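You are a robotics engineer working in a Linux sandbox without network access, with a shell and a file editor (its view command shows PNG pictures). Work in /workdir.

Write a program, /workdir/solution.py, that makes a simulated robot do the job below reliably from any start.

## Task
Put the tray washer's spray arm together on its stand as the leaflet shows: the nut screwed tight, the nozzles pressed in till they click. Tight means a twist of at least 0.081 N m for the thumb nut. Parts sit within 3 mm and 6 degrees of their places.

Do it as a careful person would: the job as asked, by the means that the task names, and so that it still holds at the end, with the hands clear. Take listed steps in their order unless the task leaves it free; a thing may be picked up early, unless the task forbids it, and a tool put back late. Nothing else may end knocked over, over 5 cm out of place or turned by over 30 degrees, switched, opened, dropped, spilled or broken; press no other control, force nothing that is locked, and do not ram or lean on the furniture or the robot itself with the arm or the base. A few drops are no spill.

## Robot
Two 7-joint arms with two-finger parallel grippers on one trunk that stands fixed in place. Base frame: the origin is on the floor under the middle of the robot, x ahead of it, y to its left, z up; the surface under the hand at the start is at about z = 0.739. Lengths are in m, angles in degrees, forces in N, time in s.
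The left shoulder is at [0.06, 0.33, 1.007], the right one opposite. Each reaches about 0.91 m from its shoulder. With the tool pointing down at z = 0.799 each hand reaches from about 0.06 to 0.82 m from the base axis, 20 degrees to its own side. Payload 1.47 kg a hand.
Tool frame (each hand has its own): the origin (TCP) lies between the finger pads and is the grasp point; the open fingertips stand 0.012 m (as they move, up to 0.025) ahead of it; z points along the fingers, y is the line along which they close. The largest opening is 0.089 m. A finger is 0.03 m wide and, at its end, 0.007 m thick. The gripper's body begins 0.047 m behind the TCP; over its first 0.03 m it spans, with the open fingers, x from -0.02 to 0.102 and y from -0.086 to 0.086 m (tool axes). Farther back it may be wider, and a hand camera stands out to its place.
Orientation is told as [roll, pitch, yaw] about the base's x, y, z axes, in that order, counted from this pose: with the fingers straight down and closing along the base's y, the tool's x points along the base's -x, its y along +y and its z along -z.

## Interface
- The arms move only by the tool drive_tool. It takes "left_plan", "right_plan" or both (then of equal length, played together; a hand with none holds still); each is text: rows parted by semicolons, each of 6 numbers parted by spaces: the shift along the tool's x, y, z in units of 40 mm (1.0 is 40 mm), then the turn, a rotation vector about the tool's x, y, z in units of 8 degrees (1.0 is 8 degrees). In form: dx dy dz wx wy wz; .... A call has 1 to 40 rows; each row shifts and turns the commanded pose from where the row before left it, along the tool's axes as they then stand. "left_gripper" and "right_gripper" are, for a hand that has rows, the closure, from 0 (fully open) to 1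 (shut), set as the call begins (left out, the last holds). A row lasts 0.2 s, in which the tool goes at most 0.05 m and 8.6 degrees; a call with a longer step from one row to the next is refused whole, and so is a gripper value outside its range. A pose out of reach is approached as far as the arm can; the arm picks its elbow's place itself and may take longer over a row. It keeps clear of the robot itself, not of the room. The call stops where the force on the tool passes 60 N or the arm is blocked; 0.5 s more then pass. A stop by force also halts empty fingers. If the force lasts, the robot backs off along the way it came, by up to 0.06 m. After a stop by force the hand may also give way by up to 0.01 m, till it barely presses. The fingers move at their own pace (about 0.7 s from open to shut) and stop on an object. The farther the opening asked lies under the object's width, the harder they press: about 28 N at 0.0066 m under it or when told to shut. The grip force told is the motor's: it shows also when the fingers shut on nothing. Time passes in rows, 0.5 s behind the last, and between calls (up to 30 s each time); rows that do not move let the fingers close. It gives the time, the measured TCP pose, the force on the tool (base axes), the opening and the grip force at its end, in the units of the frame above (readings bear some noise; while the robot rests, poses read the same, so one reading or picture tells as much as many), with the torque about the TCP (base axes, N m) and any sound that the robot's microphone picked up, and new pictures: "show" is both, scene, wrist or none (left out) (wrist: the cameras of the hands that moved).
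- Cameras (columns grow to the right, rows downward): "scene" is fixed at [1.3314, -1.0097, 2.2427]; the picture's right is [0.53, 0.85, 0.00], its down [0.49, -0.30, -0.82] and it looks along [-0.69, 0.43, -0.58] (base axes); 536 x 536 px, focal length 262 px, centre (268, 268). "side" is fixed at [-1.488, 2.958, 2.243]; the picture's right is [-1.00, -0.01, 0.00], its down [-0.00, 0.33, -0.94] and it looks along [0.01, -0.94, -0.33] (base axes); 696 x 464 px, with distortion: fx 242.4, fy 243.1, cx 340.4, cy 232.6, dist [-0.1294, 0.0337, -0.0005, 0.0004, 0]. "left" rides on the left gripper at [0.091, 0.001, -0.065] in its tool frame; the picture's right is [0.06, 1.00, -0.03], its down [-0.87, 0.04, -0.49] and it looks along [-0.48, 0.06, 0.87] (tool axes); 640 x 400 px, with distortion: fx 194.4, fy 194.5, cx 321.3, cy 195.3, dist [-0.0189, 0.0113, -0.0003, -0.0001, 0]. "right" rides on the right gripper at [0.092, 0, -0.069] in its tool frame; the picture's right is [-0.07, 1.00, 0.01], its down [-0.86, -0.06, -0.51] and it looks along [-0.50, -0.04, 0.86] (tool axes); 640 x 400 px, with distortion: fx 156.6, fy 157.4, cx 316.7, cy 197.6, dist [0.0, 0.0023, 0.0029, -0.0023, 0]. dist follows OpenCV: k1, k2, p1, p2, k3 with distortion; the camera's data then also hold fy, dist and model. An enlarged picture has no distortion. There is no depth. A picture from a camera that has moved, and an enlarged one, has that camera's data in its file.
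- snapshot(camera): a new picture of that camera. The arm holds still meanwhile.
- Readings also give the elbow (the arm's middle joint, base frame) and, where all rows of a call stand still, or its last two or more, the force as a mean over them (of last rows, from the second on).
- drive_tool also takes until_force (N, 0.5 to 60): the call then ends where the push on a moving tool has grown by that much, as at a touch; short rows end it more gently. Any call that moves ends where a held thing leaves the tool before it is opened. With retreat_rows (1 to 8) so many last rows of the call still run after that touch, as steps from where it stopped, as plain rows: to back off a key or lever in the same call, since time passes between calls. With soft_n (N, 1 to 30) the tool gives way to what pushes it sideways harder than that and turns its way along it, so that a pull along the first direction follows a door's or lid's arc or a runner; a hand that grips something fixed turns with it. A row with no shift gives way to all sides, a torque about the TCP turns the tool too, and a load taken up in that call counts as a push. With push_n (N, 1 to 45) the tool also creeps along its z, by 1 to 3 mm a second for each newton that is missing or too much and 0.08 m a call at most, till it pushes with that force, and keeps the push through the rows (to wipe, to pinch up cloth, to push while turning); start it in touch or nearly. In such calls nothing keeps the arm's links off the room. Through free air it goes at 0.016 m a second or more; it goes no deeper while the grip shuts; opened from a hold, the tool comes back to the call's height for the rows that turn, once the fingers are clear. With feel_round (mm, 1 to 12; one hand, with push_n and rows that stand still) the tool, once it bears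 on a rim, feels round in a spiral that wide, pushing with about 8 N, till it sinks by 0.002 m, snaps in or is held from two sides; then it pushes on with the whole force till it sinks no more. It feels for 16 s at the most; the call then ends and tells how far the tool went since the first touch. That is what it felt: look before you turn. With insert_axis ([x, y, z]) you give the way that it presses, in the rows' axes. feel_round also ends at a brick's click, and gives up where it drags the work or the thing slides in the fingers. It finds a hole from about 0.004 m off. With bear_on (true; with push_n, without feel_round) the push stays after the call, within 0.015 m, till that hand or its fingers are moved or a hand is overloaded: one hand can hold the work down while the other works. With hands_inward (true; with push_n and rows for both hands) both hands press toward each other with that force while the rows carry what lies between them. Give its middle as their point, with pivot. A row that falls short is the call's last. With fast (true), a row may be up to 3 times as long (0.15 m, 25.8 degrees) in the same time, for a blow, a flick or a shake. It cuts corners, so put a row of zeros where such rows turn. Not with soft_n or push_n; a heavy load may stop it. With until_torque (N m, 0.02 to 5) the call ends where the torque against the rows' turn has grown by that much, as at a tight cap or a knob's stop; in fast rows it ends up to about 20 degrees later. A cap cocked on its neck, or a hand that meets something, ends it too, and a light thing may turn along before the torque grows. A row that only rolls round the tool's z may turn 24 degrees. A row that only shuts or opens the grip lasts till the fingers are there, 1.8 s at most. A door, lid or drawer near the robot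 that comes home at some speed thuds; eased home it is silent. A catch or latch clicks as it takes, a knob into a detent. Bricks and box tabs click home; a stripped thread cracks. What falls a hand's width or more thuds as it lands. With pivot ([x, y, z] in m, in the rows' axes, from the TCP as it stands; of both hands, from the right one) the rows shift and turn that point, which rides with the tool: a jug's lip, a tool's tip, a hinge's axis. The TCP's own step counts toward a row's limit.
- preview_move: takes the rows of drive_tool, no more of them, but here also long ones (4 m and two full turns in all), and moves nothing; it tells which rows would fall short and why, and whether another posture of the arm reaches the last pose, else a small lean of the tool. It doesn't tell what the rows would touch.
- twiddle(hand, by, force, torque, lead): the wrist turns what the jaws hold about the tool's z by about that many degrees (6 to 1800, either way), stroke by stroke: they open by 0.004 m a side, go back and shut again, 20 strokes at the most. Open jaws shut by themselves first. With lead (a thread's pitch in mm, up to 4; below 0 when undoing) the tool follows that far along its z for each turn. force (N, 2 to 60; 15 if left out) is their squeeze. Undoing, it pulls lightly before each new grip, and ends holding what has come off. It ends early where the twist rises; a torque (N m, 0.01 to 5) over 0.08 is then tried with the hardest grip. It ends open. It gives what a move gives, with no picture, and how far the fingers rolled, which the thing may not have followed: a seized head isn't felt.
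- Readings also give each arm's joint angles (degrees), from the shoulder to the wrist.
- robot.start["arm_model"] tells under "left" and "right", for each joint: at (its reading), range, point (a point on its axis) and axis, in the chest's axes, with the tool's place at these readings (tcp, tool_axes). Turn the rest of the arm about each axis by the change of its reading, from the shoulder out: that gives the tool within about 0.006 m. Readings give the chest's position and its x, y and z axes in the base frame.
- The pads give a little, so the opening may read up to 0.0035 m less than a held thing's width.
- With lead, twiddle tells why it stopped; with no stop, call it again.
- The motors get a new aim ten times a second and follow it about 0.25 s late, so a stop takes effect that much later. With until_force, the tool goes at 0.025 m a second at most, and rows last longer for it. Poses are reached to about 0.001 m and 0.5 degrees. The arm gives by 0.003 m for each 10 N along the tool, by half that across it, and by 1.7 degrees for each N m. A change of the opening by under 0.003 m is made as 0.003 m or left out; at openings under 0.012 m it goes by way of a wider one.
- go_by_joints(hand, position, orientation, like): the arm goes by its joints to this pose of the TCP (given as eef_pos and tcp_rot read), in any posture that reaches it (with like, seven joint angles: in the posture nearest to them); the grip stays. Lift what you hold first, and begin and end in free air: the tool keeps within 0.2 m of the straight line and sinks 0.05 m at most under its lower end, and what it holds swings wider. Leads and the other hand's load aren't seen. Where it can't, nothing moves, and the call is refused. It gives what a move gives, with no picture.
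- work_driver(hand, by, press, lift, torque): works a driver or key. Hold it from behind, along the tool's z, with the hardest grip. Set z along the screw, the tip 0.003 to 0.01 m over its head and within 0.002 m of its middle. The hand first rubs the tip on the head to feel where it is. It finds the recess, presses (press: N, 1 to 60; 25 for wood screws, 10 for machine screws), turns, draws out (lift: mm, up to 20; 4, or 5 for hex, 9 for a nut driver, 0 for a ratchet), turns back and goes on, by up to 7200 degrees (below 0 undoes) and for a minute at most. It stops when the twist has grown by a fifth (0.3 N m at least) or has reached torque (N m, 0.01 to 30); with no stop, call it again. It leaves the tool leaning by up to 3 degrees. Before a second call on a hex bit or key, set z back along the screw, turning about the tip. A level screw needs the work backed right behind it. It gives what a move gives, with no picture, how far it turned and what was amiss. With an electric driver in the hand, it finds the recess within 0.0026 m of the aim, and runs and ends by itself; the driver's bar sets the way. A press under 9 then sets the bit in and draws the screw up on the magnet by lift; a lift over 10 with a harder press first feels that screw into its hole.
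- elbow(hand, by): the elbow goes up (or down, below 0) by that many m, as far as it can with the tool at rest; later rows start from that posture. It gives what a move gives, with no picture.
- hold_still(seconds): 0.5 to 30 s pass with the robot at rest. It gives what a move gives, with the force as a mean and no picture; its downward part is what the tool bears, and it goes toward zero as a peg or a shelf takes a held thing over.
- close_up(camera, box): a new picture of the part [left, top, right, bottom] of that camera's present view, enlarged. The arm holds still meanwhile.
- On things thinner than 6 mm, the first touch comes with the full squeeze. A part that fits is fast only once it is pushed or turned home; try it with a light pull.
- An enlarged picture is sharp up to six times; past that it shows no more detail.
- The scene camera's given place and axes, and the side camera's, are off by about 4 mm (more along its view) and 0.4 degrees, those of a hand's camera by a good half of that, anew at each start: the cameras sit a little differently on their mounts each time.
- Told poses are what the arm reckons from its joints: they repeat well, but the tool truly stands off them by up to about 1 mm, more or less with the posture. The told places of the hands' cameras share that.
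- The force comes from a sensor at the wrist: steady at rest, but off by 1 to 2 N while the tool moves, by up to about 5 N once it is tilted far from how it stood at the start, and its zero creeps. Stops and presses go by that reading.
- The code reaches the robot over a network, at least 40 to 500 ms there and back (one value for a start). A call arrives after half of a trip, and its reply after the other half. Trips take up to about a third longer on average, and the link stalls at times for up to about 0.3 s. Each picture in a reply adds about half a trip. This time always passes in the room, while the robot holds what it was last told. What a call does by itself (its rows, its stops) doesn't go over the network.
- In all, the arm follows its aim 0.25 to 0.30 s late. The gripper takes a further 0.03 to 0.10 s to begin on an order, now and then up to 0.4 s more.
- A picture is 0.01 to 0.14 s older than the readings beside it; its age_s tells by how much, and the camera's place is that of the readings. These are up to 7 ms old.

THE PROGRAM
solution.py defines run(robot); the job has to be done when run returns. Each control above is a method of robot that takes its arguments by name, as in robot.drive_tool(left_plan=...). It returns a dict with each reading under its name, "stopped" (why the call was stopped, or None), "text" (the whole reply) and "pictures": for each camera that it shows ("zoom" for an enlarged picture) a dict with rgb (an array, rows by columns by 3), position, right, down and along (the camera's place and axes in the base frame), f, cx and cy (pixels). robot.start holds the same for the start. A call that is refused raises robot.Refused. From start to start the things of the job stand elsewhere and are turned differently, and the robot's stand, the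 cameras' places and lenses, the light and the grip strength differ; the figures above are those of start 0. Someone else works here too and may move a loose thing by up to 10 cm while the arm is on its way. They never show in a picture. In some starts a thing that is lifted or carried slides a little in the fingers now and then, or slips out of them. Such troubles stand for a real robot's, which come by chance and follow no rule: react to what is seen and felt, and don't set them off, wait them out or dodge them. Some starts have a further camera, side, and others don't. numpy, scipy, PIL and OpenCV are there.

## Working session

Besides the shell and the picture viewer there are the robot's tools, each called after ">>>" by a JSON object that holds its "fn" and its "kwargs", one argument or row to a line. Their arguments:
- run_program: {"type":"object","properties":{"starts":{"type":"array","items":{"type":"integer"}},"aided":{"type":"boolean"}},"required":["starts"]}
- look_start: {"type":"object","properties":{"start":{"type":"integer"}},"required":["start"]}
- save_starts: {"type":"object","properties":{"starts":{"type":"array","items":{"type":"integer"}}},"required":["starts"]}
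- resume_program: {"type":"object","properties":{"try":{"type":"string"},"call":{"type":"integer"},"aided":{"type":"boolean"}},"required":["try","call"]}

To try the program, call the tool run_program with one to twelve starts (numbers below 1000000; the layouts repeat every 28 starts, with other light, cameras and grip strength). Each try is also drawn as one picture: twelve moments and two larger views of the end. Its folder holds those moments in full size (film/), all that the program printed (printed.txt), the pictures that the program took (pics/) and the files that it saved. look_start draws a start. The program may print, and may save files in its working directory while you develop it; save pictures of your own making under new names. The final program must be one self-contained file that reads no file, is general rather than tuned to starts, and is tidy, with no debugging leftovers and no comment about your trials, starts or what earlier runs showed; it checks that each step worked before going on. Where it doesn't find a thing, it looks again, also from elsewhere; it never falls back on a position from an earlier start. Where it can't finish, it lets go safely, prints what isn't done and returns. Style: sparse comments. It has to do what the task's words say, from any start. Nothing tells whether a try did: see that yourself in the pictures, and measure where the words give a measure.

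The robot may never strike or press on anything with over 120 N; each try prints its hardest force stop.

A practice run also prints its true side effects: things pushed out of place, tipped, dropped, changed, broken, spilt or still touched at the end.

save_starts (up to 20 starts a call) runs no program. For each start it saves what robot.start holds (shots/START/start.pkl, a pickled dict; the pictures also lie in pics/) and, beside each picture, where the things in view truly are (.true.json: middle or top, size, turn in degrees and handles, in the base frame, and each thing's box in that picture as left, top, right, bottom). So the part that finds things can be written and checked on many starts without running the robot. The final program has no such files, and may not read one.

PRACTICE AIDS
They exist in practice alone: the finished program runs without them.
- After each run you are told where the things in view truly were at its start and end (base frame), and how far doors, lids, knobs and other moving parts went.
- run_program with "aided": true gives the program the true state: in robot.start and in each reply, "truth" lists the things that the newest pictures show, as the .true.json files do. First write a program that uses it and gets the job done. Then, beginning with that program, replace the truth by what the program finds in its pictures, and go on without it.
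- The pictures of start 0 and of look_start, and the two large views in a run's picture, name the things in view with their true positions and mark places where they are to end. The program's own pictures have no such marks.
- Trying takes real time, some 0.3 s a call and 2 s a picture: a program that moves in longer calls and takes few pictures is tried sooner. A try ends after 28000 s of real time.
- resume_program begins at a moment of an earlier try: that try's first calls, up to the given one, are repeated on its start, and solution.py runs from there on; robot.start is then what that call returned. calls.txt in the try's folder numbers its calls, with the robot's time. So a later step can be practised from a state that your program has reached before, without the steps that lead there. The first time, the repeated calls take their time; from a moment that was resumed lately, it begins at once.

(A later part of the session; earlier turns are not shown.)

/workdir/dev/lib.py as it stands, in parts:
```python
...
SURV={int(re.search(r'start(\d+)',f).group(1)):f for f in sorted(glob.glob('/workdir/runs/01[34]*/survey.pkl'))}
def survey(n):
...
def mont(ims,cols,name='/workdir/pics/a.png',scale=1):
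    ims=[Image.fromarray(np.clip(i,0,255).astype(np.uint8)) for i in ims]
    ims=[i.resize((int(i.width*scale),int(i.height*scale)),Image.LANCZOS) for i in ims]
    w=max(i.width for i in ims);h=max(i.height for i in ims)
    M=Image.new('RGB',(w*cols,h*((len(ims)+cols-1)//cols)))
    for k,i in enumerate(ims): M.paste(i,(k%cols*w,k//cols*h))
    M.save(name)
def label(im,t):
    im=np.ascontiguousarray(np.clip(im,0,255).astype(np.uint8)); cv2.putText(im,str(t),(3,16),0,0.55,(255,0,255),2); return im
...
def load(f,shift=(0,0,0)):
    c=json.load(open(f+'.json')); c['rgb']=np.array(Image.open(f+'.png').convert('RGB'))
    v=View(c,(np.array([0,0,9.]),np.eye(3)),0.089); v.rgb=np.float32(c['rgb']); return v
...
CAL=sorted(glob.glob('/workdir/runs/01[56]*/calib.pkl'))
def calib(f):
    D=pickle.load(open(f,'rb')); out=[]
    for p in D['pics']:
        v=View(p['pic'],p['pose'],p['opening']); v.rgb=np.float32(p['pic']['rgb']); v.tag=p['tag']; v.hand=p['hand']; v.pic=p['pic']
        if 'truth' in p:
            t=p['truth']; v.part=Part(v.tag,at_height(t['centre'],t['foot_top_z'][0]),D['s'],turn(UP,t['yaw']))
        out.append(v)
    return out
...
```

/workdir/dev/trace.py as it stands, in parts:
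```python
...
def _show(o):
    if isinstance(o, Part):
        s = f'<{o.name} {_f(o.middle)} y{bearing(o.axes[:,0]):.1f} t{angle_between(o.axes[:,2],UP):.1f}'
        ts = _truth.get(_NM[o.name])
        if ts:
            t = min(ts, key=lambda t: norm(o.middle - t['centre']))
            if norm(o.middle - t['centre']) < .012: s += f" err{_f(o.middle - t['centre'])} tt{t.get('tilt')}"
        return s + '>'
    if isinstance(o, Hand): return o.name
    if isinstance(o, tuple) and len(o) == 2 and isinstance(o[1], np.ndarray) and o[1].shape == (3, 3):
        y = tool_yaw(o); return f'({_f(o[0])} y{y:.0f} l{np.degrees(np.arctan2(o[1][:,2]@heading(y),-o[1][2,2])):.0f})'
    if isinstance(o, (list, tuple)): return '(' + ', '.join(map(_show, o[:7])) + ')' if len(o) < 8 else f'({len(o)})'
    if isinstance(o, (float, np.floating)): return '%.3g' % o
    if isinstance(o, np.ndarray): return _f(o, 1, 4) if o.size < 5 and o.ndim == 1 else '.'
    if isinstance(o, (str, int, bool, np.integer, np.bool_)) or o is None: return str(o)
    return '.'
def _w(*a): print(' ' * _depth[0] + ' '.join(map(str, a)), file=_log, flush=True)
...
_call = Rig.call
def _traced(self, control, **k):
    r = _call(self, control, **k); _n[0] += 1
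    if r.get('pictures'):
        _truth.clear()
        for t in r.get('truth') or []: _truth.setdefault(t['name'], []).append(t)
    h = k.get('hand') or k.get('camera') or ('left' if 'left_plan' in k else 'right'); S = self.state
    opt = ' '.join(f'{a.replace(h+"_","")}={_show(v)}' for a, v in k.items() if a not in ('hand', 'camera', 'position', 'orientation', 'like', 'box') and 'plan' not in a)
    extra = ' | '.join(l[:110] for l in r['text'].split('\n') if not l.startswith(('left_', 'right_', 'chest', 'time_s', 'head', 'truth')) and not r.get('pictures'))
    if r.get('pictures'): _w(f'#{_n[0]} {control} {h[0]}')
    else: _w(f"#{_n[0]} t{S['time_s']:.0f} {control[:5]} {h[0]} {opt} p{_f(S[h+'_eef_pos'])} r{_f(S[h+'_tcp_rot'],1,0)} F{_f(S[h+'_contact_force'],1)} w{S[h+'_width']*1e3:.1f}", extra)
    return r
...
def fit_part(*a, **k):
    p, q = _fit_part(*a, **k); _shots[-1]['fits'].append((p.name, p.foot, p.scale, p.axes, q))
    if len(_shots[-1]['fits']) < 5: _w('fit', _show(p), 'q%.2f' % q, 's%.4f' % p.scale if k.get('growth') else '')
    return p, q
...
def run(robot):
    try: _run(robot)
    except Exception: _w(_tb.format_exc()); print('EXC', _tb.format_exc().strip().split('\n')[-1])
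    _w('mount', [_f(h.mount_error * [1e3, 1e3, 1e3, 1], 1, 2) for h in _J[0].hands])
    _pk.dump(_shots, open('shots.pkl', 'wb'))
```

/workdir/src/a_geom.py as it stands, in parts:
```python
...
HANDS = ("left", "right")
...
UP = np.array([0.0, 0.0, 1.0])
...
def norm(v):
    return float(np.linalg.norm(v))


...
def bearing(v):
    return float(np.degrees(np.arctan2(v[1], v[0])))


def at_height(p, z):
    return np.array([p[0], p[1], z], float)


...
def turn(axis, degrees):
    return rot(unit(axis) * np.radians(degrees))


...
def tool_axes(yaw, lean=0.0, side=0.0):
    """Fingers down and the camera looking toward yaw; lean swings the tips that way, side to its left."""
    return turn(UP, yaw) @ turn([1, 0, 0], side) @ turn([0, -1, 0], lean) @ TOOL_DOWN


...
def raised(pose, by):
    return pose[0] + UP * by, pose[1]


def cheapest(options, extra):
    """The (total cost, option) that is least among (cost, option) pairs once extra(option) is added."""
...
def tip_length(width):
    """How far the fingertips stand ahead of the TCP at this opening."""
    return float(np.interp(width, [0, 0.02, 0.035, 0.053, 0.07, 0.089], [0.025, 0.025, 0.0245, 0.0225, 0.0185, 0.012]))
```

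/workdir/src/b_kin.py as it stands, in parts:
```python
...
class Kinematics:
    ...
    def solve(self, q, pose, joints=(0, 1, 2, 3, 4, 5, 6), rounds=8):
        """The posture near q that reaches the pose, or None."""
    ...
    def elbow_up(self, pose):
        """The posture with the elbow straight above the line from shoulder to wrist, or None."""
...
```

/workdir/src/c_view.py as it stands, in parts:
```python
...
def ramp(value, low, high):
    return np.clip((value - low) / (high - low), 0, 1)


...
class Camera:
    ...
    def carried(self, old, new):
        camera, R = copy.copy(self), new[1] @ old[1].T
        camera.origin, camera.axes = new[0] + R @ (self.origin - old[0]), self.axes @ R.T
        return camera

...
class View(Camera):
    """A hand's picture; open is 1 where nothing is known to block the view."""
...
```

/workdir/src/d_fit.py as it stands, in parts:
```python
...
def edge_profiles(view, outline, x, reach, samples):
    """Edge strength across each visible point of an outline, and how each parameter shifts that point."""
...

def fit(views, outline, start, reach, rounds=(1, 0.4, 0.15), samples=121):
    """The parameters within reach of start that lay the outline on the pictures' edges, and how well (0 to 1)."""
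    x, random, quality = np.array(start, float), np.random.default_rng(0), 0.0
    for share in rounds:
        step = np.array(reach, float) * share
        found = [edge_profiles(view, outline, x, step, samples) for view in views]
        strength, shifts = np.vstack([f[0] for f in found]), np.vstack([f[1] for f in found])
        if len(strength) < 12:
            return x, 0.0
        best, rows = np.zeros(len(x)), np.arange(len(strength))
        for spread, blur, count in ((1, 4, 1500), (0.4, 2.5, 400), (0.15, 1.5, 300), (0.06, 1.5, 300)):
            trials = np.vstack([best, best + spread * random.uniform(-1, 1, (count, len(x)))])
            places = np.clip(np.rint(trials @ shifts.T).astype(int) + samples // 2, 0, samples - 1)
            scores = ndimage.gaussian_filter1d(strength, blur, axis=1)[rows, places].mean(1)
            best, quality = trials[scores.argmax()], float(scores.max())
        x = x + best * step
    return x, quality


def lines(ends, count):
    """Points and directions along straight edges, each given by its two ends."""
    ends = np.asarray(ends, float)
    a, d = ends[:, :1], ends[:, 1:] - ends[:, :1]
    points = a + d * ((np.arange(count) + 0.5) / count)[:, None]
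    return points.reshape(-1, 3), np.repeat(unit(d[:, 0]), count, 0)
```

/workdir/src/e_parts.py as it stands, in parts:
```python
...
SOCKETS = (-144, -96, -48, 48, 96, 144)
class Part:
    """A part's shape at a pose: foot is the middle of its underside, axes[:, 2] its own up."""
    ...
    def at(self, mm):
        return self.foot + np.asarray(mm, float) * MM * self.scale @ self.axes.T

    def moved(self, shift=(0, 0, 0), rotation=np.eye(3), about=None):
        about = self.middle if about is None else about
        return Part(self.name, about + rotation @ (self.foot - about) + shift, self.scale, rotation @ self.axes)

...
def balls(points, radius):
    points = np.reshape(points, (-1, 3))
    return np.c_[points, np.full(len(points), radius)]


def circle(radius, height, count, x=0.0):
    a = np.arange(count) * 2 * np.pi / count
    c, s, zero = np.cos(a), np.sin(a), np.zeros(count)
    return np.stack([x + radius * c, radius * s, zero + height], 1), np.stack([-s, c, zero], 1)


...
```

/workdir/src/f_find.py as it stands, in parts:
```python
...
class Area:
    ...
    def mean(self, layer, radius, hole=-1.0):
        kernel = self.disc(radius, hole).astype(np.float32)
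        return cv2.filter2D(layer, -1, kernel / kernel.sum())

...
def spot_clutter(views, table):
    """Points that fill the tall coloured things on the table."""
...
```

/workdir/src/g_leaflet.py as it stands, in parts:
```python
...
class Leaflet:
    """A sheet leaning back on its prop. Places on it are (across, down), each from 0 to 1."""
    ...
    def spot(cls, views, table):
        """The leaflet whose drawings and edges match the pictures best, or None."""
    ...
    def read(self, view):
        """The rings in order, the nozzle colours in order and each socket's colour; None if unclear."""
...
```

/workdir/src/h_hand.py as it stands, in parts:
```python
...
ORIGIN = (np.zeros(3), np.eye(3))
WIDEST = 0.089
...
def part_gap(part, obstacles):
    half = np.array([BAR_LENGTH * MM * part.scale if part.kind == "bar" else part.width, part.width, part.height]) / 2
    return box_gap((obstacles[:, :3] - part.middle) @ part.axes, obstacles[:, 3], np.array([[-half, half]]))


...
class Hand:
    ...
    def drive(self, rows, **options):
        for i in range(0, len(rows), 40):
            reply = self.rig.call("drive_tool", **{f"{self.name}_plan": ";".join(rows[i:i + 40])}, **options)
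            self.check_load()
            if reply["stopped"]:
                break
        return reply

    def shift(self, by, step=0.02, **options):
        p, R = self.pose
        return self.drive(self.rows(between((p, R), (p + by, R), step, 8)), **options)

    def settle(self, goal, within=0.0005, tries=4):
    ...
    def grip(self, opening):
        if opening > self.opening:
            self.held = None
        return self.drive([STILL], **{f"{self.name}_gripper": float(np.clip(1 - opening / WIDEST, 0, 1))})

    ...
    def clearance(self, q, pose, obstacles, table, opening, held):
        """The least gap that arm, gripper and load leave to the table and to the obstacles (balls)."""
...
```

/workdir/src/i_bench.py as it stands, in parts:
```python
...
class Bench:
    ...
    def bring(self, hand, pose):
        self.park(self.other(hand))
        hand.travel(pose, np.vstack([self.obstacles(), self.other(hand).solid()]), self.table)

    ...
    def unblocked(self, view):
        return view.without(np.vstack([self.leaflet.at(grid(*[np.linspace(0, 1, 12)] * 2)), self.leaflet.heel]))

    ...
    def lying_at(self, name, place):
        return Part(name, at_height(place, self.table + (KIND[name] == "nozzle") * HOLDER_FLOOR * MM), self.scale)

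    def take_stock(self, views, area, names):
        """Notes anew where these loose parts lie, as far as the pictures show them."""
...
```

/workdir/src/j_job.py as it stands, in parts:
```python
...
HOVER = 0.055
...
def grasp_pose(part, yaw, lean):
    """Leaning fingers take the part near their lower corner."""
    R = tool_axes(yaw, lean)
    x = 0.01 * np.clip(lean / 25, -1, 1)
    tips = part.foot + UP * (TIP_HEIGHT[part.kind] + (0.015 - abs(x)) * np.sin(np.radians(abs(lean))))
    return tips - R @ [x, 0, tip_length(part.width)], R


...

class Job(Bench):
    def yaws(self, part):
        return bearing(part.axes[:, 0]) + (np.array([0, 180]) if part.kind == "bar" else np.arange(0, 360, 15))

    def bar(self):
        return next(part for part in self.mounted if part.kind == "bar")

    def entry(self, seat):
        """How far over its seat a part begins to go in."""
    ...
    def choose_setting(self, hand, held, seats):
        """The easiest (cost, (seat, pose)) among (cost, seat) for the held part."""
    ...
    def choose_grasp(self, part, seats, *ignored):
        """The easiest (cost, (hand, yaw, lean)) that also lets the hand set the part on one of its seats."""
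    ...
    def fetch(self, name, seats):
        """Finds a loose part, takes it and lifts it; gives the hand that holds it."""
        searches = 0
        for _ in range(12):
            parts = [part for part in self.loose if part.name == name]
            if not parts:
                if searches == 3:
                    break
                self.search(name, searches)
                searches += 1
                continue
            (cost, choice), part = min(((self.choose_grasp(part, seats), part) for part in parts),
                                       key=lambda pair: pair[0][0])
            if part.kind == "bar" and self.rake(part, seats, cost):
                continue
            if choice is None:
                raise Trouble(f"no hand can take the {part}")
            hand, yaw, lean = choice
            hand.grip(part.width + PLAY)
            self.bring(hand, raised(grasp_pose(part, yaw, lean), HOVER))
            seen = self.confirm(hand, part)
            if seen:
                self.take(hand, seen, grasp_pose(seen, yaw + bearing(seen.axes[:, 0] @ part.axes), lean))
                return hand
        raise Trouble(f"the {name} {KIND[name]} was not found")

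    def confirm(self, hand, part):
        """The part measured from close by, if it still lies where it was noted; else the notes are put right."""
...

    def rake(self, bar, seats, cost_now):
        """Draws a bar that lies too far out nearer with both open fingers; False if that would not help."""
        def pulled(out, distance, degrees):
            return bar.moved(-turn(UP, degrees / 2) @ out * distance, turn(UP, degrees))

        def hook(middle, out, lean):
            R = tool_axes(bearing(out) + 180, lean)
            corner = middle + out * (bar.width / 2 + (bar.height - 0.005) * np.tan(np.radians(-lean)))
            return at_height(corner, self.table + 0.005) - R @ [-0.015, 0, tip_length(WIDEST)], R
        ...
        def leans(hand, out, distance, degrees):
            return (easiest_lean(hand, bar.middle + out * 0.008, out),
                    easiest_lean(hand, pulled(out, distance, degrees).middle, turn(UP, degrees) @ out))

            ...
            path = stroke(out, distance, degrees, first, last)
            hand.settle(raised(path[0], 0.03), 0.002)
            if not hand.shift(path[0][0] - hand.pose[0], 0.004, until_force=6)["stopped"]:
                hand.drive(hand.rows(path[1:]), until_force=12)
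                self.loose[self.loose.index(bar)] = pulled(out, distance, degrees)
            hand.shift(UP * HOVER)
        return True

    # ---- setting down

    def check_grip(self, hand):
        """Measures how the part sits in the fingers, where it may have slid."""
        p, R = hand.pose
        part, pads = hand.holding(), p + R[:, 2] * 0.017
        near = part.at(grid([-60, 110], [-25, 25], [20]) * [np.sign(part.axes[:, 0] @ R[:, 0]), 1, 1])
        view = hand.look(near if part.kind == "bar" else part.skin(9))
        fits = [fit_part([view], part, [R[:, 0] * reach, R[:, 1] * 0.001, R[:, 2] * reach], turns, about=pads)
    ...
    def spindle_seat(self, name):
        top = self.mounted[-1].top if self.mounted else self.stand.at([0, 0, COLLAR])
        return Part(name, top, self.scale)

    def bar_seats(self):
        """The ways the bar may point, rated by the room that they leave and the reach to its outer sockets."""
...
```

>>> {"fn": "run_program", "kwargs": {
  "starts": [1,34],
  "aided": true
}}

```text
start 1: the program ran to its end; ended at 67 s after 48 calls; force stops 0; side effects: wj keeper is still touched; picture: runs/017_start1/film.png
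truly, at the start (base frame, m): spindle stand middle [0.679, 0.051, 0.789], turned -88.0 degrees; black bearing ring middle [0.766, -0.118, 0.744], turned -79.0 degrees; yellow bearing ring middle [0.688, 0.319, 0.744], turned -59.0 degrees; spray arm middle [0.469, 0.272, 0.749], turned -106.0 degrees; red nozzle middle [0.52, -0.231, 0.76], turned 129.0 degrees; blue nozzle middle [0.583, -0.314, 0.76], turned -155.0 degrees; blue nozzle middle [0.551, -0.272, 0.76], turned -169.0 degrees; blue nozzle middle [0.565, -0.198, 0.76], turned -172.0 degrees; blue nozzle middle [0.596, -0.239, 0.76], turned -105.0 degrees; red nozzle middle [0.627, -0.28, 0.76], turned 37.0 degrees; thumb nut middle [0.664, 0.199, 0.747], turned -65.0 degrees; nozzle holder middle [0.574, -0.256, 0.748], turned -53.0 degrees
truly, at the end (base frame, m): spindle stand middle [0.679, 0.051, 0.789], turned -88.0 degrees; black bearing ring middle [0.766, -0.118, 0.891], turned -79.0 degrees; yellow bearing ring middle [0.688, 0.319, 0.744], turned -59.0 degrees; spray arm middle [0.469, 0.272, 0.749], turned -106.0 degrees; red nozzle middle [0.52, -0.231, 0.76], turned 129.0 degrees; blue nozzle middle [0.583, -0.314, 0.76], turned -155.0 degrees; blue nozzle middle [0.551, -0.272, 0.76], turned -169.0 degrees; blue nozzle middle [0.565, -0.198, 0.76], turned -172.0 degrees; blue nozzle middle [0.596, -0.239, 0.76], turned -105.0 degrees; red nozzle middle [0.627, -0.28, 0.76], turned 37.0 degrees; thumb nut middle [0.664, 0.199, 0.747], turned -65.0 degrees; leaflet middle [0.919, 0.043, 0.878], turned -89.0 degrees; nozzle holder middle [0.574, -0.256, 0.748], turned -53.0 degrees; descaling basin middle [0.891, -0.396, 0.779], turned -85.0 degrees
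EXC <run_path>.Trouble: go_by_joints was refused: it found no way there; nothing moved

start 34: the program ran to its end; ended at 70 s after 55 calls; force stops 0; side effects: none; picture: runs/017_start34/film.png
truly, at the start (base frame, m): spindle stand middle [0.572, -0.069, 0.792], turned 88.0 degrees; yellow bearing ring middle [0.609, -0.175, 0.748], turned -24.0 degrees; black bearing ring middle [0.501, -0.302, 0.748], turned 75.0 degrees; spray arm middle [0.874, -0.127, 0.753], turned 103.0 degrees; red nozzle middle [0.609, 0.128, 0.763], turned 88.0 degrees; blue nozzle middle [0.665, 0.177, 0.763], turned 137.0 degrees; blue nozzle middle [0.662, 0.076, 0.763], turned 37.0 degrees; blue nozzle middle [0.607, 0.078, 0.763], turned 133.0 degrees; blue nozzle middle [0.663, 0.126, 0.763], turned -50.0 degrees; red nozzle middle [0.611, 0.179, 0.763], turned -137.0 degrees; thumb nut middle [0.503, 0.205, 0.75], turned 99.0 degrees; leaflet middle [0.386, -0.068, 0.872], turned 100.0 degrees; descaling basin middle [0.369, 0.421, 0.784], turned 131.0 degrees; nozzle holder middle [0.636, 0.127, 0.751], turned 88.0 degrees
truly, at the end (base frame, m): spindle stand middle [0.572, -0.069, 0.792], turned 88.0 degrees; yellow bearing ring middle [0.572, -0.068, 0.792], turned 170.0 degrees; black bearing ring middle [0.501, -0.302, 0.748], turned 75.0 degrees; spray arm middle [0.874, -0.127, 0.753], turned 103.0 degrees; red nozzle middle [0.609, 0.128, 0.763], turned 88.0 degrees; blue nozzle middle [0.665, 0.177, 0.763], turned 137.0 degrees; blue nozzle middle [0.662, 0.076, 0.763], turned 37.0 degrees; blue nozzle middle [0.607, 0.078, 0.763], turned 133.0 degrees; blue nozzle middle [0.663, 0.126, 0.763], turned -50.0 degrees; red nozzle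 middle [0.611, 0.179, 0.763], turned -137.0 degrees; thumb nut middle [0.503, 0.205, 0.75], turned 99.0 degrees; leaflet middle [0.386, -0.068, 0.872], turned 100.0 degrees; nozzle holder middle [0.636, 0.127, 0.751], turned 88.0 degrees; descaling basin middle [0.369, 0.421, 0.784], turned 131.0 degrees
EXC <run_path>.Trouble: no hand can take the bar
```

```bash
cd /workdir && tail -n +28 runs/017_start1/log.txt | grep -v '^  File\|^    [a-z~^]' | cut -c1-190; echo; tail -n +28 runs/017_start34/log.txt | grep -v '^  File\|^    [a-z~^]' | cut -c1-190
```

```text
  #26 snapshot r
  #27 t32 go_by r  p[500 -229.3 1150] r[0 -10 120] F[0.3 0.1 0.6] w88.8 
  #28 snapshot r
 = survey (10) 
 fit <stand [679.6 51.4 789.6] y0.0 t0.0 err[0.6 0.4 0.6] tt0> q0.48 s1.0526
 > measure_stand 
  #29 t36 go_by r  p[520.1 -550.1 1120] r[0 -0 155] F[0.1 0.2 0.4] w88.8 
  #30 t37 go_by l  p[624.5 75.3 1024.8] r[-0 -0 -140] F[-0.4 -0.1 -0.4] w88.8 
  #31 close_up l
  #32 t40 go_by l  p[679.9 51.9 896.2] r[0 -0 -140] F[0.1 0 0.3] w88.8 
  #33 close_up l
  fit <stand [679.7 51.8 788] y0.0 t0.0 err[0.7 0.8 -1] tt0> q0.51 
  fit <stand [680.8 52.7 791.1] y0.0 t0.0 err[1.8 1.7 2.1] tt0> q0.55 s1.0386
  fit <stand [680.6 52.5 790.4] y0.0 t0.0 err[1.6 1.5 1.4] tt0> q0.53 
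 > take_stock (10) . .
> read_leaflet 
 #34 t47 go_by l  p[749.9 42.4 1070.4] r[-0 -35 1] F[0.8 -0.3 0.4] w88.8 
 #35 close_up l
= read_leaflet ((black, yellow), (blue, red), (red, blue, blue, blue, blue, red)) 
> thread black
 > fetch black ((0, <black [680.6 52.5 789.7] y0.0 t0.0>))
  #36 t49 drive r gripper=0.469 p[520 -550.1 1120] r[0 -0 155] F[-0.2 0.1 0.3] w47.1 right joints allow a turn about the tool's z of: [170.0, -170.0]
  #37 t52 go_by l  p[519.6 550.1 1120.1] r[-0 0 -155] F[0 0 0] w88.8 
  #38 t56 go_by r  p[763.3 -118.5 913.9] r[0 -12 -15] F[-0.1 0.2 0.2] w47.1 
  #39 t57 go_by r  p[763.9 -119.4 825.1] r[0 -12 -15] F[0.2 0 0.2] w47.1 
  > confirm right <black [764 -119 746] y0.0 t0.0 err[-2 -1 2] tt0>
   > sight right <black [764 -119 746] y0.0 t0.0 err[-2 -1 2] tt0>
    #40 close_up r
   = sight <black [764.5 -117.9 746] y0.0 t0.0 err[-1.5 0.1 2] tt0> 
  = confirm <black [764.5 -117.9 746] y0.0 t0.0 err[-1.5 0.1 2] tt0> 
  > take right <black [764.5 -117.9 746] y0.0 t0.0 err[-1.5 0.1 2] tt0> ([764.1 -117.8 769.7] y-15 l12)
   #41 t59 drive r  p[763.4 -117.3 798.5] r[0 -12 -15] F[-0.1 0.1 0.4] w47.1 right joints allow a turn about the tool's z of: [340.0, -40.0]
   #42 t60 drive r  p[764.7 -118.4 800.3] r[0 -12 -15] F[-0.2 0 0.4] w47.1 right joints allow a turn about the tool's z of: [340.0, -40.0]
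   #43 t62 drive r until_force=6 p[763.7 -117.3 770.1] r[0 -12 -15] F[-0.2 0.1 0.5] w47.1 right joints allow a turn about the tool's z of: [340.0, -40.0]
   #44 t63 drive r gripper=1 p[763.7 -117.3 770.1] r[0 -12 -15] F[0 0.2 0.5] w33.1 right joints allow a turn about the tool's z of: [340.0, -40.0]
   #45 t65 drive r  p[763.4 -117.7 825.6] r[0 -12 -15] F[-0.3 0 -0.1] w33.1 right joints allow a turn about the tool's z of: [340.0, -40.0]
 = fetch right 
 > present right ((0, <black [680.6 52.5 789.7] y0.0 t0.0>))
  > check_grip right
   #46 close_up r
   fit <black [765.3 -118.2 800] y-15.2 t0.0 err[-0.7 -0.2 0] tt0> q0.57 
   fit <black [765.1 -118.2 800.2] y-15.2 t0.3 err[-0.9 -0.2 0.2] tt0> q0.57 
  #47 t67 go_by r  p[763.2 -117.3 915.8] r[0 -12 -15] F[-0.1 0.4 0.6] w33.1 
 !! present Trouble('go_by_joints was refused: it found no way there; nothing moved')
Traceback (most recent call last):
Refused: it found no way there; nothing moved

The above exception was the direct cause of the following exception:

Traceback (most recent call last):
<run_path>.Trouble: go_by_joints was refused: it found no way there; nothing moved

mount ['[-0.04 1.43 -4.8 0.1]', '[2.28 -3.44 -3.15 0.14]']

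  #26 snapshot r
  #27 t29 go_by r  p[500.1 -230.5 1150.1] r[-0 -10 120] F[-0.1 -0.2 0] w88.8 
  #28 snapshot r
 = survey (10) 
 fit <stand [569.3 -68.9 791.6] y0.0 t0.0 err[-2.7 0.1 -0.4] tt0> q0.48 s1.0213
 > measure_stand 
  #29 t33 go_by l  p[519.8 550.7 1120.1] r[0 -0 -155] F[-0.3 0.3 0.1] w88.8 
  #30 t37 go_by r  p[569.4 -68.4 1025.6] r[0 -0 -80] F[0.3 -0.4 -0.5] w88.8 
  #31 close_up r
  #32 t38 go_by r  p[568.9 -69.4 896.1] r[0 -0 -80] F[0.2 0.4 0.2] w88.8 
  #33 close_up r
  fit <stand [572.3 -67.2 792.7] y0.0 t0.0 err[0.3 1.8 0.7] tt0> q0.55 
  fit <stand [572.4 -66.7 793.4] y0.0 t0.0 err[0.4 2.3 1.4] tt0> q0.53 s1.0189
  fit <stand [572.3 -66.9 793] y0.0 t0.0 err[0.3 2.1 1] tt0> q0.57 
 > take_stock (10) . .
> read_leaflet 
 #34 t42 go_by r  p[478.3 -52.1 1074.2] r[0 -20 -170] F[0.4 0.1 -0.2] w88.8 
 #35 close_up r
= read_leaflet ((yellow, black), (blue, red), (red, blue, blue, blue, blue, red)) 
> thread yellow
 > fetch yellow ((0, <yellow [572.3 -66.9 792.3] y0.0 t0.0>))
  #36 t44 drive r gripper=0.476 p[478.4 -52.1 1074.2] r[0 -20 -170] F[0.1 0.3 -0.2] w47.2 right joints allow a turn about the tool's z of: [160.0, -210.0]
  #37 t46 go_by r  p[604.9 -176.1 825.2] r[0 0 105] F[0 -0.2 -0.3] w47.2 
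  > confirm right <yellow [605 -176 749.5] y0.0 t0.0 err[-4 -1 1.5] tt0>
   > sight right <yellow [605 -176 749.5] y0.0 t0.0 err[-4 -1 1.5] tt0>
    #38 close_up r
   = sight <yellow [609.7 -176.5 749.5] y0.0 t0.0 err[0.7 -1.5 1.5] tt0> 
  = confirm <yellow [609.7 -176.5 749.5] y0.0 t0.0 err[0.7 -1.5 1.5] tt0> 
  > take right <yellow [609.7 -176.5 749.5] y0.0 t0.0 err[0.7 -1.5 1.5] tt0> ([609.7 -176.5 770.7] y105 l0)
   #39 t47 drive r  p[609.6 -176.1 801.2] r[0 -0 105] F[-0.2 -0.2 0] w47.2 right joints allow a turn about the tool's z of: [120.0, -300.0]
   #40 t49 drive r until_force=6 p[610.1 -177.2 770.4] r[0 -0 105] F[0 -0.2 -0.3] w47.2 right joints allow a turn about the tool's z of: [120.0, -300.0]
   #41 t50 drive r gripper=1 p[610.1 -177.2 770.7] r[0 -0 105] F[0 -0.4 0.1] w32.8 right joints allow a turn about the tool's z of: [120.0, -300.0]
   #42 t52 drive r  p[610.1 -177 826] r[0 -0 105] F[0 0.3 -0.5] w32.8 right joints allow a turn about the tool's z of: [120.0, -300.0]
 = fetch right 
 > present right ((0, <yellow [572.3 -66.9 792.3] y0.0 t0.0>))
  > check_grip right
   #43 close_up r
   fit <yellow [609.9 -177.1 805.3] y-74.9 t0.0 err[0.9 -2.1 2.3] tt0> q0.58 
   fit <yellow [609.9 -177.3 805.5] y-74.9 t1.1 err[0.9 -2.3 2.5] tt0> q0.62 
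  #44 t54 go_by r  p[610.1 -177 915.8] r[0 -0 105] F[-0.2 0.2 -0.3] w32.8 
  #45 t58 go_by r  p[572.4 -67.2 916] r[0 -0 -60] F[0.2 -0.2 0.1] w32.8 
  #46 t59 go_by r  p[572.3 -66.9 887.6] r[0 -0 -60] F[0 -0.1 -0.5] w32.8 
  > aim right <yellow [572.3 -66.9 792.3] y0.0 t0.0>
   #47 close_up r
   fit <stand [571.7 -67 792.9] y0.0 t0.0 err[-0.3 2 0.9] tt0> q0.51 
  = aim <yellow [571.7 -67 792.1] y0.0 t0.0> 
  > check_grip right
   #48 close_up r
   fit <yellow [573.2 -67.9 866.3] y119.9 t0.1 err[-0.8 1.1 1.3] tt0> q0.75 
   fit <yellow [573.2 -67.8 866.3] y119.9 t0.6 err[-0.8 1.2 1.3] tt0> q0.75 
  #49 t60 drive r  p[570.8 -66 872.5] r[0 -0 -60] F[0 -0.3 0.3] w32.8 right joints allow a turn about the tool's z of: [300.0, -90.0]
  #50 t61 drive r  p[570.4 -66.7 870.8] r[0 -0 -60] F[-0.3 -0.2 -0.6] w32.8 right joints allow a turn about the tool's z of: [300.0, -90.0]
  #51 t61 drive r  p[570.9 -65.1 871.9] r[-0 -1 -60] F[0 -0.2 -0.3] w32.8 right joints allow a turn about the tool's z of: [300.0, -90.0]
  #52 t62 drive r  p[571.5 -66.2 871.6] r[0 -0 -60] F[0.2 0 -0.4] w32.8 right joints allow a turn about the tool's z of: [300.0, -90.0]
 = present (<yellow [572.3 -66.9 792.3] y0.0 t0.0>, ([570.8 -66 813.4] y-60 l0)) 
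 > lower right ([570.8 -66 813.4] y-60 l0) 0.003
  #53 t67 drive r until_force=7 p[571.6 -66.2 814.5] r[0 -0 -60] F[-0.1 -0.1 0.2] w32.8 right joints allow a turn about the tool's z of: [300.0, -110.0] | stopped in row 21 (right hand): the
 = lower True 
 > let_go right 0.085
  #54 t68 drive r gripper=0.474 p[570.6 -66.5 814.6] r[0 -0 -60] F[0.2 -0.2 0] w46.8 right joints allow a turn about the tool's z of: [300.0, -110.0]
  #55 t70 drive r  p[571.4 -66.7 899.5] r[0 -0 -60] F[0.4 -0.2 -0.1] w46.8 right joints allow a turn about the tool's z of: [300.0, -90.0]
> thread bar
 > bar_seats 
 = bar_seats ((9.22, <bar [572.3 -66.9 807.5] y70.0 t0.0>), (7.53, <bar [572.3 -66.9 807.5] y80.0 t0.0>), (6.24, <bar [572.3 -66.9 807.5] y90.0 t0.0>), (3.36, <bar [572.3 -66.9 807.5] y100.0
 > fetch bar ((9.22, <bar [572.3 -66.9 807.5] y70.0 t0.0>), (7.53, <bar [572.3 -66.9 807.5] y80.0 t0.0>), (6.24, <bar [572.3 -66.9 807.5] y90.0 t0.0>), (3.36, <bar [572.3 -66.9 807.5] y100.0
  > rake <bar [869 -125 754.1] y103.5 t0.0 err[-5 2 1.1] tt0> ((9.22, <bar [572.3 -66.9 807.5] y70.0 t0.0>), (7.53, <bar [572.3 -66.9 807.5] y80.0 t0.0>), (6.24, <bar [572.3 -66.9 807.5] y90
  = rake False 
 !! fetch Trouble('no hand can take the bar')
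Traceback (most recent call last):
<run_path>.Trouble: no hand can take the bar

mount ['[-1.6 2.28 3 0.31]', '[1.05 -0.75 -1.04 -0.02]']
```

```bash
cd /workdir && python3 - <<'E'
s=open('/workdir/src/d_fit.py').read()
i=s.index('def fit('); j=s.index('def lines(')
s=s[:i]+'''def fit(views, outline, start, reach, rounds=(1, 0.4, 0.15), samples=121):
    """The parameters within reach of start that lay the outline on the pictures' edges, and how well (0 to 1)."""
    def places(trials):
        return np.clip(np.rint(trials @ shifts.T).astype(int) + samples // 2, 0, samples - 1)

    x, random, quality = np.array(start, float), np.random.default_rng(0), 0.0
    offsets = np.arange(samples) - samples // 2
    for share in rounds:
        step = np.array(reach, float) * share
        strength, shifts = (np.vstack(a) for a in zip(*[edge_profiles(v, outline, x, step, samples) for v in views]))
        if len(strength) < 12:
            return x, 0.0
        best, rows = np.zeros(len(x)), np.arange(len(strength))
        for spread, blur, count in ((1, 4, 1500), (0.4, 2.5, 500), (0.15, 1.5, 300)):
            trials = np.vstack([best, best + spread * random.uniform(-1, 1, (count, len(x)))])
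            smooth = ndimage.gaussian_filter1d(strength, blur, axis=1)
            best = trials[smooth[rows, places(trials)].mean(1).argmax()]
        for width in (6, 6, 5, 5, 4, 4):
            pull = smooth * np.exp(-0.5 * ((offsets - (shifts @ best)[:, None]) / (2 * width)) ** 2)
            miss = offsets[pull.argmax(1)] - shifts @ best
            weighted = shifts.T * pull.max(1) / (1 + (2 * miss / width) ** 2)
            best = best + np.linalg.solve(weighted @ shifts + 20 * np.eye(len(x)), weighted @ miss)
        x, quality = x + best * step, float(smooth[rows, places(best)].mean())
    return x, quality


'''+s[j:]
open('/workdir/src/d_fit.py','w').write(s)
s=open('/workdir/dev/trace.py').read()
s=s.replace("'head', 'truth'))","'head', 'truth', 'left joints', 'right joints'))").replace("if len(o) < 8 else","if len(o) < 3 or isinstance(o[0],(str,list,Hand)) else").replace("_w(_tb.format_exc());","_w(_tb.format_exc(-3,False)[-700:]);")
s=s.replace("    r = _call(self, control, **k); _n[0] += 1","    _n[0] += 1\n    try: r = _call(self, control, **k)\n    except Trouble as e: _w('REFUSED', e, {a: np.round(v, 3).tolist() for a, v in k.items() if isinstance(v, list)}, self.state[k.get('hand', 'left') + '_joint angles']); raise").replace("l[:110]","l.replace(' (right hand)','').replace(' (left hand)','')[:130]")
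open('/workdir/dev/trace.py','w').write(s)
E
cat >> dev/lib.py <<'E'
def shots(run):
    d=glob.glob('/workdir/runs/'+run)[0]; out={}
    fs=sorted(f for f in glob.glob(d+'/pics/*.png') if '/000_' not in f); S=pickle.load(open(d+'/shots.pkl','rb'))
    for s,f in zip(S,fs): s['file']=f; out[s['n']]=s
    return out
def shot(s):
    rgb=np.array(Image.open(s['file']).convert('RGB')); v=View({**s['pic'],'rgb':rgb},s['pose'],s['opening']); v.rgb=np.float32(rgb); v.s=s
    v.fits=[Part(*f[:4]) for f in s['fits']]; return v
E
cat > /tmp/t.py <<'E'
exec(open('/workdir/dev/lib.py').read())
def go(vs,st,s_true):
    a,b=[fit_part([v],fit_part([v],st,np.eye(3)*.012)[0],np.eye(3)*.003) for v in vs]
    k=norm(vs[0].origin-vs[1].origin)/norm(a[0].middle-vs[0].origin-b[0].middle+vs[1].origin)
    print('%.4f %.4f'%(k*st.scale,s_true),'%.2f %.2f'%(a[1],b[1]),(vs[1].origin+(b[0].foot-vs[1].origin)*k-st.foot)*1e3)
for r,c,s in (('017_start1',[.679,.051,.7385],1.053),('017_start34',[.572,-.069,.7426],1.029)):
    S=shots(r); go([shot(S[31]),shot(S[33])],Part('stand',c,s*1.01),s)
for fn in CAL:
  A=calib(fn)
  for h in HANDS:
    vs=[v for v in A if v.hand==h and v.tag=='stand']
    for a,b in zip(vs,vs[1:]):
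        if norm(a.pose[1]-b.pose[1])<.05: go([a,b],a.part,a.part.scale)
E
python3 /tmp/t.py
cat > dev/plan.py <<'E'
exec(open('/workdir/dev/lib.py').read())
NM={'yellow':'yellow bearing ring','black':'black bearing ring','green':'thumb nut','red':'red nozzle','blue':'blue nozzle','bar':'spray arm'}
def fake(n):
    import os,types
    V,T,D=survey(n); R=types.SimpleNamespace(start={**D['start'],'pictures':{p['cam']:p['pic'] for p in D['pics'] if p['tag']=='start'}})
    J=Job(R); t=T['spindle stand'][0]; J.table=t['foot_top_z'][0]; J.scale=T['spray arm'][0]['size'][0]/.34
    J.stand=Part('stand',at_height(t['centre'],J.table),J.scale); c=f'/tmp/fake{n}.pkl'
    if not os.path.exists(c):
        vs=[V[k] for k in V if k[:3] in('yaw','zoo')]; J.leaflet=Leaflet.spot(vs,J.table)
        pickle.dump((J.leaflet.pose,spot_clutter([J.unblocked(v) for v in vs],J.table)),open(c,'wb'))
    lp,cl=pickle.load(open(c,'rb')); J.leaflet=Leaflet(*lp,J.table); J.clutter=balls(cl,.02)
    J.loose=[J.lying_at(k,t['centre']).moved(rotation=turn(UP,t['yaw']*(k=='bar'))) for k,nm in NM.items() for t in T[nm]]
    J.take_stock([],None,[]); return J
def sh(c): return '%.1f'%c[0]+('' if c[1] is None else ' %s l%d'%(c[1][0].name[0],c[1][2]))
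if __name__=='__main__':
  for n in (list(map(int,sys.argv[1:])) or SURV):
    J=fake(n); o=f'{n%28:2d} '; t0=time.time()
    rings=['yellow','black'] if J.leaflet.foot[0]<.7 else ['black','yellow']
    for name in (rings[0],'bar',rings[1],'green'):
        seats=J.bar_seats() if name=='bar' else [(0,J.spindle_seat(name))]
        p=[q for q in J.loose if q.name==name][0]; c=J.choose_grasp(p,seats); o+=f'{name} {sh(c)}'
        if name=='bar':
            r=J.plan_rake(p,seats,c[0])
            if r:
                J.loose.remove(p); p=r.bar_at(1); J.loose.append(p); c=J.choose_grasp(p,seats); o+=f' RAKE {r.hand.name[0]} {r.distance:.3f} {r.degrees} {r.leans} -> {sh(c)}'
        seat=min(seats,key=lambda s:s[0])[1]
        if c[1]: h,y,l=c[1]; seat=J.choose_setting(h,p.carried(grasp_pose(p,y,l),ORIGIN),seats)[1][0]
        if name=='bar': o+=' yaw %.0f'%bearing(seat.axes[:,0])
        J.loose.remove(p); J.mounted.append(seat); o+=' | '
    for name,x in [('blue',x) for x in SOCKETS[1:5]]+[('red',x) for x in SOCKETS[::5]]:
        b=J.bar(); seat=Part(name,b.at([x,0,9.5]),J.scale,b.axes)
        c,p=min(((J.choose_grasp(p,[(0,seat)]),p) for p in J.loose if p.name==name),key=lambda a:a[0][0]); o+=sh(c)+', '
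        J.loose.remove(p); J.mounted.append(seat)
    print(o,'%.0fs'%(time.time()-t0),flush=True)
E
python3 - <<'E'
s=open('/workdir/src/j_job.py').read()
i=s.index('    def rake('); j=s.index('    # ---- setting down')
s=s[:i]+'''    def plan_rake(self, bar, seats, cost_now):
        """A stroke that makes the bar easier to take than it is now, or None."""
        def strain(stroke):
            gap = min(part_gap(stroke.bar_at(t), obstacles) for t in (0.25, 0.5, 0.75, 1))
            if gap < 0.003:
                return np.inf
            cost = stroke.choose_leans(obstacles, self.table) / 10 + 2 * ramp(gap, 0.025, 0)
            return cost if cost == np.inf else cost + self.choose_grasp(stroke.bar_at(1), seats, bar)[0]

        obstacles = self.obstacles(bar)
        strokes = [(3 + 5 * distance + abs(degrees) / 30, Stroke(hand, bar, distance, degrees))
                   for hand in self.hands for distance in np.arange(0.03, 0.26, 0.02) for degrees in range(-45, 46, 15)
                   if np.radians(abs(degrees)) * 0.2 <= distance]
        cost, stroke = cheapest([option for option in strokes if option[0] < cost_now], strain)
        return stroke if cost < cost_now else None

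    def rake(self, stroke):
        hand = stroke.hand
        hand.grip(WIDEST)
        self.bring(hand, stroke.approach())
        stroke.bar = self.confirm(hand, stroke.bar)
        if stroke.bar:
            path = stroke.path()
            hand.settle(raised(path[0], 0.025), 0.002)
            if not hand.shift(path[0][0] - hand.pose[0], 0.004, until_force=6)["stopped"]:
                hand.drive(hand.rows(path[1:]), until_force=12)
                self.loose[self.loose.index(stroke.bar)] = stroke.bar_at(1)
            hand.shift(UP * HOVER)

'''+s[j:]
s=s.replace('''            if part.kind == "bar" and self.rake(part, seats, cost):
                continue
''','''            stroke = part.kind == "bar" and self.plan_rake(part, seats, cost)
            if stroke:
                self.rake(stroke)
                continue
''')
s=s.replace('''class Job(Bench):''','''class Stroke:
    """Drawing a bar that lies too far out nearer along an arc, with the open fingers behind it."""

    def __init__(self, hand, bar, distance, degrees):
        self.hand, self.bar, self.distance, self.degrees = hand, bar, distance, degrees
        self.lead_in = -0.008 / distance
        self.leans = None

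    def outward(self, share):
        out = self.bar.axes[:, 1]
        return turn(UP, self.degrees * max(share, 0)) @ out * np.sign(out @ (self.bar.foot - self.hand.arm.shoulder))

    def bar_at(self, share):
        return self.bar.moved(-self.outward(share / 2) * self.distance * share, turn(UP, self.degrees * max(share, 0)))

    def pose(self, share, lean):
        bar, out = self.bar_at(share), self.outward(share)
        R = tool_axes(bearing(out) + 180, lean)
        corner = bar.foot + UP * 0.006 + out * (bar.width / 2 + (bar.height - 0.006) * np.tan(np.radians(-lean)))
        return corner - R @ [-0.015, 0, tip_length(WIDEST)], R

    def choose_leans(self, obstacles, table):
        def easiest(share):
            return cheapest([(-lean / 15, lean) for lean in range(-10, -61, -5)], lambda lean: self.hand.strain(
                [raised(self.pose(share, lean), by) for by in (0, HOVER)], obstacles, table, WIDEST))

        costs, self.leans = zip(easiest(self.lead_in), easiest(1))
        return sum(costs)

    def approach(self):
        return raised(self.pose(self.lead_in, self.leans[0]), HOVER)

    def path(self):
        return [self.pose(share, np.interp(share, [0, 1], self.leans))
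                for share in np.linspace(self.lead_in, 1, min(40, 4 + int(self.distance / 0.005)))]


class Job(Bench):''')
open('/workdir/src/j_job.py','w').write(s)
E
python3 dev/plan.py
```

```text
1.0496 1.0530 0.60 0.53 [ 0.8912  0.9508 -0.273 ]
1.0234 1.0290 0.52 0.57 [0.3528 1.7066 0.4452]
1.0203 1.0294 0.58 0.57 [-0.4526  1.0228 -0.2886]
1.0073 1.0118 0.60 0.55 [-1.9726 -1.064  -0.4556]
1.0069 1.0118 0.55 0.59 [-3.9818 -2.5398  3.3459]
1.0181 1.0265 0.56 0.58 [ 0.206   0.5155 -0.9152]
 0 black 9.8 l l-40 | bar 1.4 l l0 yaw 140 | yellow 1.7 l l0 | green 3.8 r l-20 | 4.9 l l-20, 3.0 l l-10, 3.1 l l-10, 3.4 r l-10, 6.8 r l-30, 3.0 r l-10,  4s
 1 black 3.8 r l12 | bar 1.3 l l0 yaw 130 | yellow 0.5 l l0 | green 0.8 l l0 | 3.5 r l-10, 4.0 r l-10, 3.4 r l12, 2.5 r l12, 4.0 r l-20, 2.4 r l12,  4s
 3 black 3.7 l l-20 | bar 4.0 l l-20 yaw 120 | yellow 2.1 r l-10 | green 3.6 l l-20 | 2.6 r l-10, 3.1 r l-10, 3.4 r l12, 2.5 r l12, 3.9 r l-20, 2.3 l l-10,  8s
 4 yellow 0.5 r l0 | bar inf RAKE r 0.050 0 (-20, -10) -> 0.9 r l0 yaw 40 | black 0.4 r l0 | green 0.9 l l0 | 1.2 l l0, 1.3 l l0, 1.5 l l0, 2.8 l l-10, 0.8 l l0, 3.8 l l-10,  2s
 6 yellow 2.0 r l0 | bar inf yaw 110 | black 4.1 r l12 | green 0.6 l l0 | 1.0 r l0, 1.0 l l0, 1.3 l l0, 0.7 l l0, 2.3 r l-10, 0.6 l l0,  3s
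 7 yellow 0.4 r l0 | bar 8.9 r l-40 yaw 100 | black 0.4 r l0 | green 0.7 l l0 | 2.4 l l-10, 1.3 l l0, 0.9 l l0, 0.8 l l0, 3.3 l l-10, 0.6 l l0,  3s
 8 yellow 0.4 r l0 | bar inf RAKE r 0.110 -30 (-35, -10) -> 0.8 r l0 yaw 40 | black 0.4 r l0 | green 0.8 l l0 | 0.9 l l0, 1.0 l l0, 1.1 l l0, 2.6 l l-10, 0.6 l l0, 2.5 l l12,  2s
10 yellow 0.4 r l0 | bar inf yaw 90 | black 0.4 r l0 | green 2.6 r l-10 | 2.7 l l-10, 1.6 l l0, 2.1 l l0, 2.1 l l0, 3.7 l l-20, 2.3 l l-10,  3s
11 yellow 0.5 r l0 | bar 0.6 r l0 yaw 70 | black 0.6 r l0 | green 2.1 r l-10 | 2.0 l l0, 1.1 l l0, 1.2 l l0, 1.1 l l0, 2.4 l l-10, 1.1 l l0,  2s
14 yellow 1.2 r l0 | bar inf yaw 70 | black 0.4 r l0 | green 2.9 r l0 | 4.1 l l-10, 3.0 l l12, 2.6 l l0, 3.0 l l-10, 4.7 l l-20, 0.7 l l0,  3s
16 black 5.3 r l-30 | bar 3.5 l l-20 yaw 120 | yellow 2.9 l l-10 | green 3.0 l l-10 | 4.1 r l-20, 5.0 l l-20, 4.9 l l-20, 5.0 r l-20, 5.1 r l-20, 4.4 r l-20,  5s
17 yellow 2.2 r l-10 | bar inf yaw 50 | black 2.2 r l-10 | green 1.5 l l0 | 1.1 l l0, 0.7 l l0, 2.4 l l0, 3.0 l l-10, 0.7 l l0, 2.7 l l12,  3s
18 yellow 0.5 r l0 | bar 9.1 r l-30 RAKE r 0.110 0 (-35, -10) -> 0.6 r l0 yaw 140 | black 0.5 l l0 | green 0.5 r l0 | 0.9 l l0, 1.0 l l0, 1.4 l l0, 1.2 l l0, 2.2 l l-10, 0.7 l l0,  2s
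19 yellow 1.3 r l0 | bar inf yaw 70 | black 1.3 r l0 | green 0.6 l l0 | 1.1 l l0, 1.1 l l0, 1.1 l l0, 2.3 l l-10, 0.6 l l0, 0.5 l l0,  2s
21 yellow 0.5 r l0 | bar inf yaw 130 | black 0.4 r l0 | green 0.9 l l0 | 1.1 l l0, 1.1 l l0, 1.6 l l0, 2.4 l l12, 1.1 l l0, 0.6 l l0,  2s
22 yellow 0.4 r l0 | bar inf RAKE r 0.090 0 (-30, -10) -> 0.9 r l0 yaw 120 | black 0.3 r l0 | green 0.6 r l0 | 2.8 r l12, 2.6 l l-10, 0.8 l l0, 0.8 l l0, 2.0 r l0, 0.6 l l0,  3s
24 yellow 0.7 r l0 | bar inf yaw 60 | black 0.4 r l0 | green 0.6 r l0 | 1.0 l l0, 0.9 l l0, 1.0 l l0, 1.1 l l0, 1.0 l l0, 0.6 l l0,  2s
27 black 2.5 l l12 | bar 4.1 l l12 yaw 90 | yellow 3.1 l l12 | green 6.1 r l-20 | 0.8 r l0, 0.9 r l0, 2.8 r l12, 4.0 l l-10, 0.6 r l0, 5.2 r l-20,  4s
```

```bash
cd /workdir && cp /tmp/t.py /tmp/scale.py && cat > /tmp/t.py <<'E'
__name__='x'; exec(open('/workdir/dev/plan.py').read())
ims=[]
for n in (34,38,42,45,47,49,52,35):
    J=fake(n); b=[p for p in J.loose if p.kind=='bar'][0]; ob=J.obstacles(b); h=J.hands[1]
    im=np.full((400,480,3),255,np.uint8); P=lambda p:(int(240-p[1]*400),int(400-p[0]*400))
    for o in J.obstacles(): cv2.circle(im,P(o),int(o[3]*400),(90,90,90),1)
    for k in J.hands: cv2.circle(im,P(k.arm.shoulder),int(.715*400),(255,0,0),1)
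    ims.append(label(im,n%28)); o=''
    for d in (.03,.09,.15):
        s=Stroke(h,b,d,0); c=s.choose_leans(ob,J.table); o+=f' | {d} gap {part_gap(s.bar_at(1),ob):.3f} {c:.1f} {s.leans}'
    q=[h.arm.elbow_up(s.pose(s.lead_in,l)) for l in (-30,-40,-50,-60)]
    print(n%28,o,[None if a is None else (np.degrees(a[3:6]).round().tolist(),round(h.clearance(a,s.pose(s.lead_in,l),ob,J.table,WIDEST,None),3)) for a,l in zip(q,(-30,-40,-50,-60))])
mont(ims,4)
E
python3 /tmp/t.py
```

```text
6  | 0.03 gap 0.109 inf (None, None) | 0.09 gap 0.063 inf (None, -25) | 0.15 gap 0.024 inf (None, -10) [None, None, None, None]
10  | 0.03 gap 0.071 inf (None, -25) | 0.09 gap 0.011 inf (None, -10) | 0.15 gap -0.017 inf (None, -10) [([38.0, -15.0, 37.0], np.float64(-0.031)), ([55.0, -35.0, 19.0], np.float64(-0.005)), ([56.0, -70.0, 12.0], np.float64(-0.005)), None]
14  | 0.03 gap 0.099 inf (None, -35) | 0.09 gap 0.042 inf (None, -20) | 0.15 gap -0.011 inf (None, -10) [None, None, ([35.0, 25.0, 10.0], np.float64(-0.012)), None]
17  | 0.03 gap 0.036 inf (None, -40) | 0.09 gap 0.007 inf (None, -20) | 0.15 gap -0.016 inf (None, -10) [None, None, None, None]
19  | 0.03 gap 0.050 inf (None, None) | 0.09 gap 0.004 inf (None, -30) | 0.15 gap -0.017 inf (None, None) [None, None, None, None]
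21  | 0.03 gap 0.101 inf (None, None) | 0.09 gap 0.102 inf (None, -45) | 0.15 gap 0.078 inf (None, -20) [None, None, None, None]
24  | 0.03 gap 0.094 inf (None, None) | 0.09 gap 0.073 inf (None, -30) | 0.15 gap 0.016 inf (None, -15) [None, None, None, None]
7  | 0.03 gap 0.031 inf (None, -45) | 0.09 gap -0.013 inf (None, -30) | 0.15 gap 0.019 inf (None, -15) [None, None, None, None]
```

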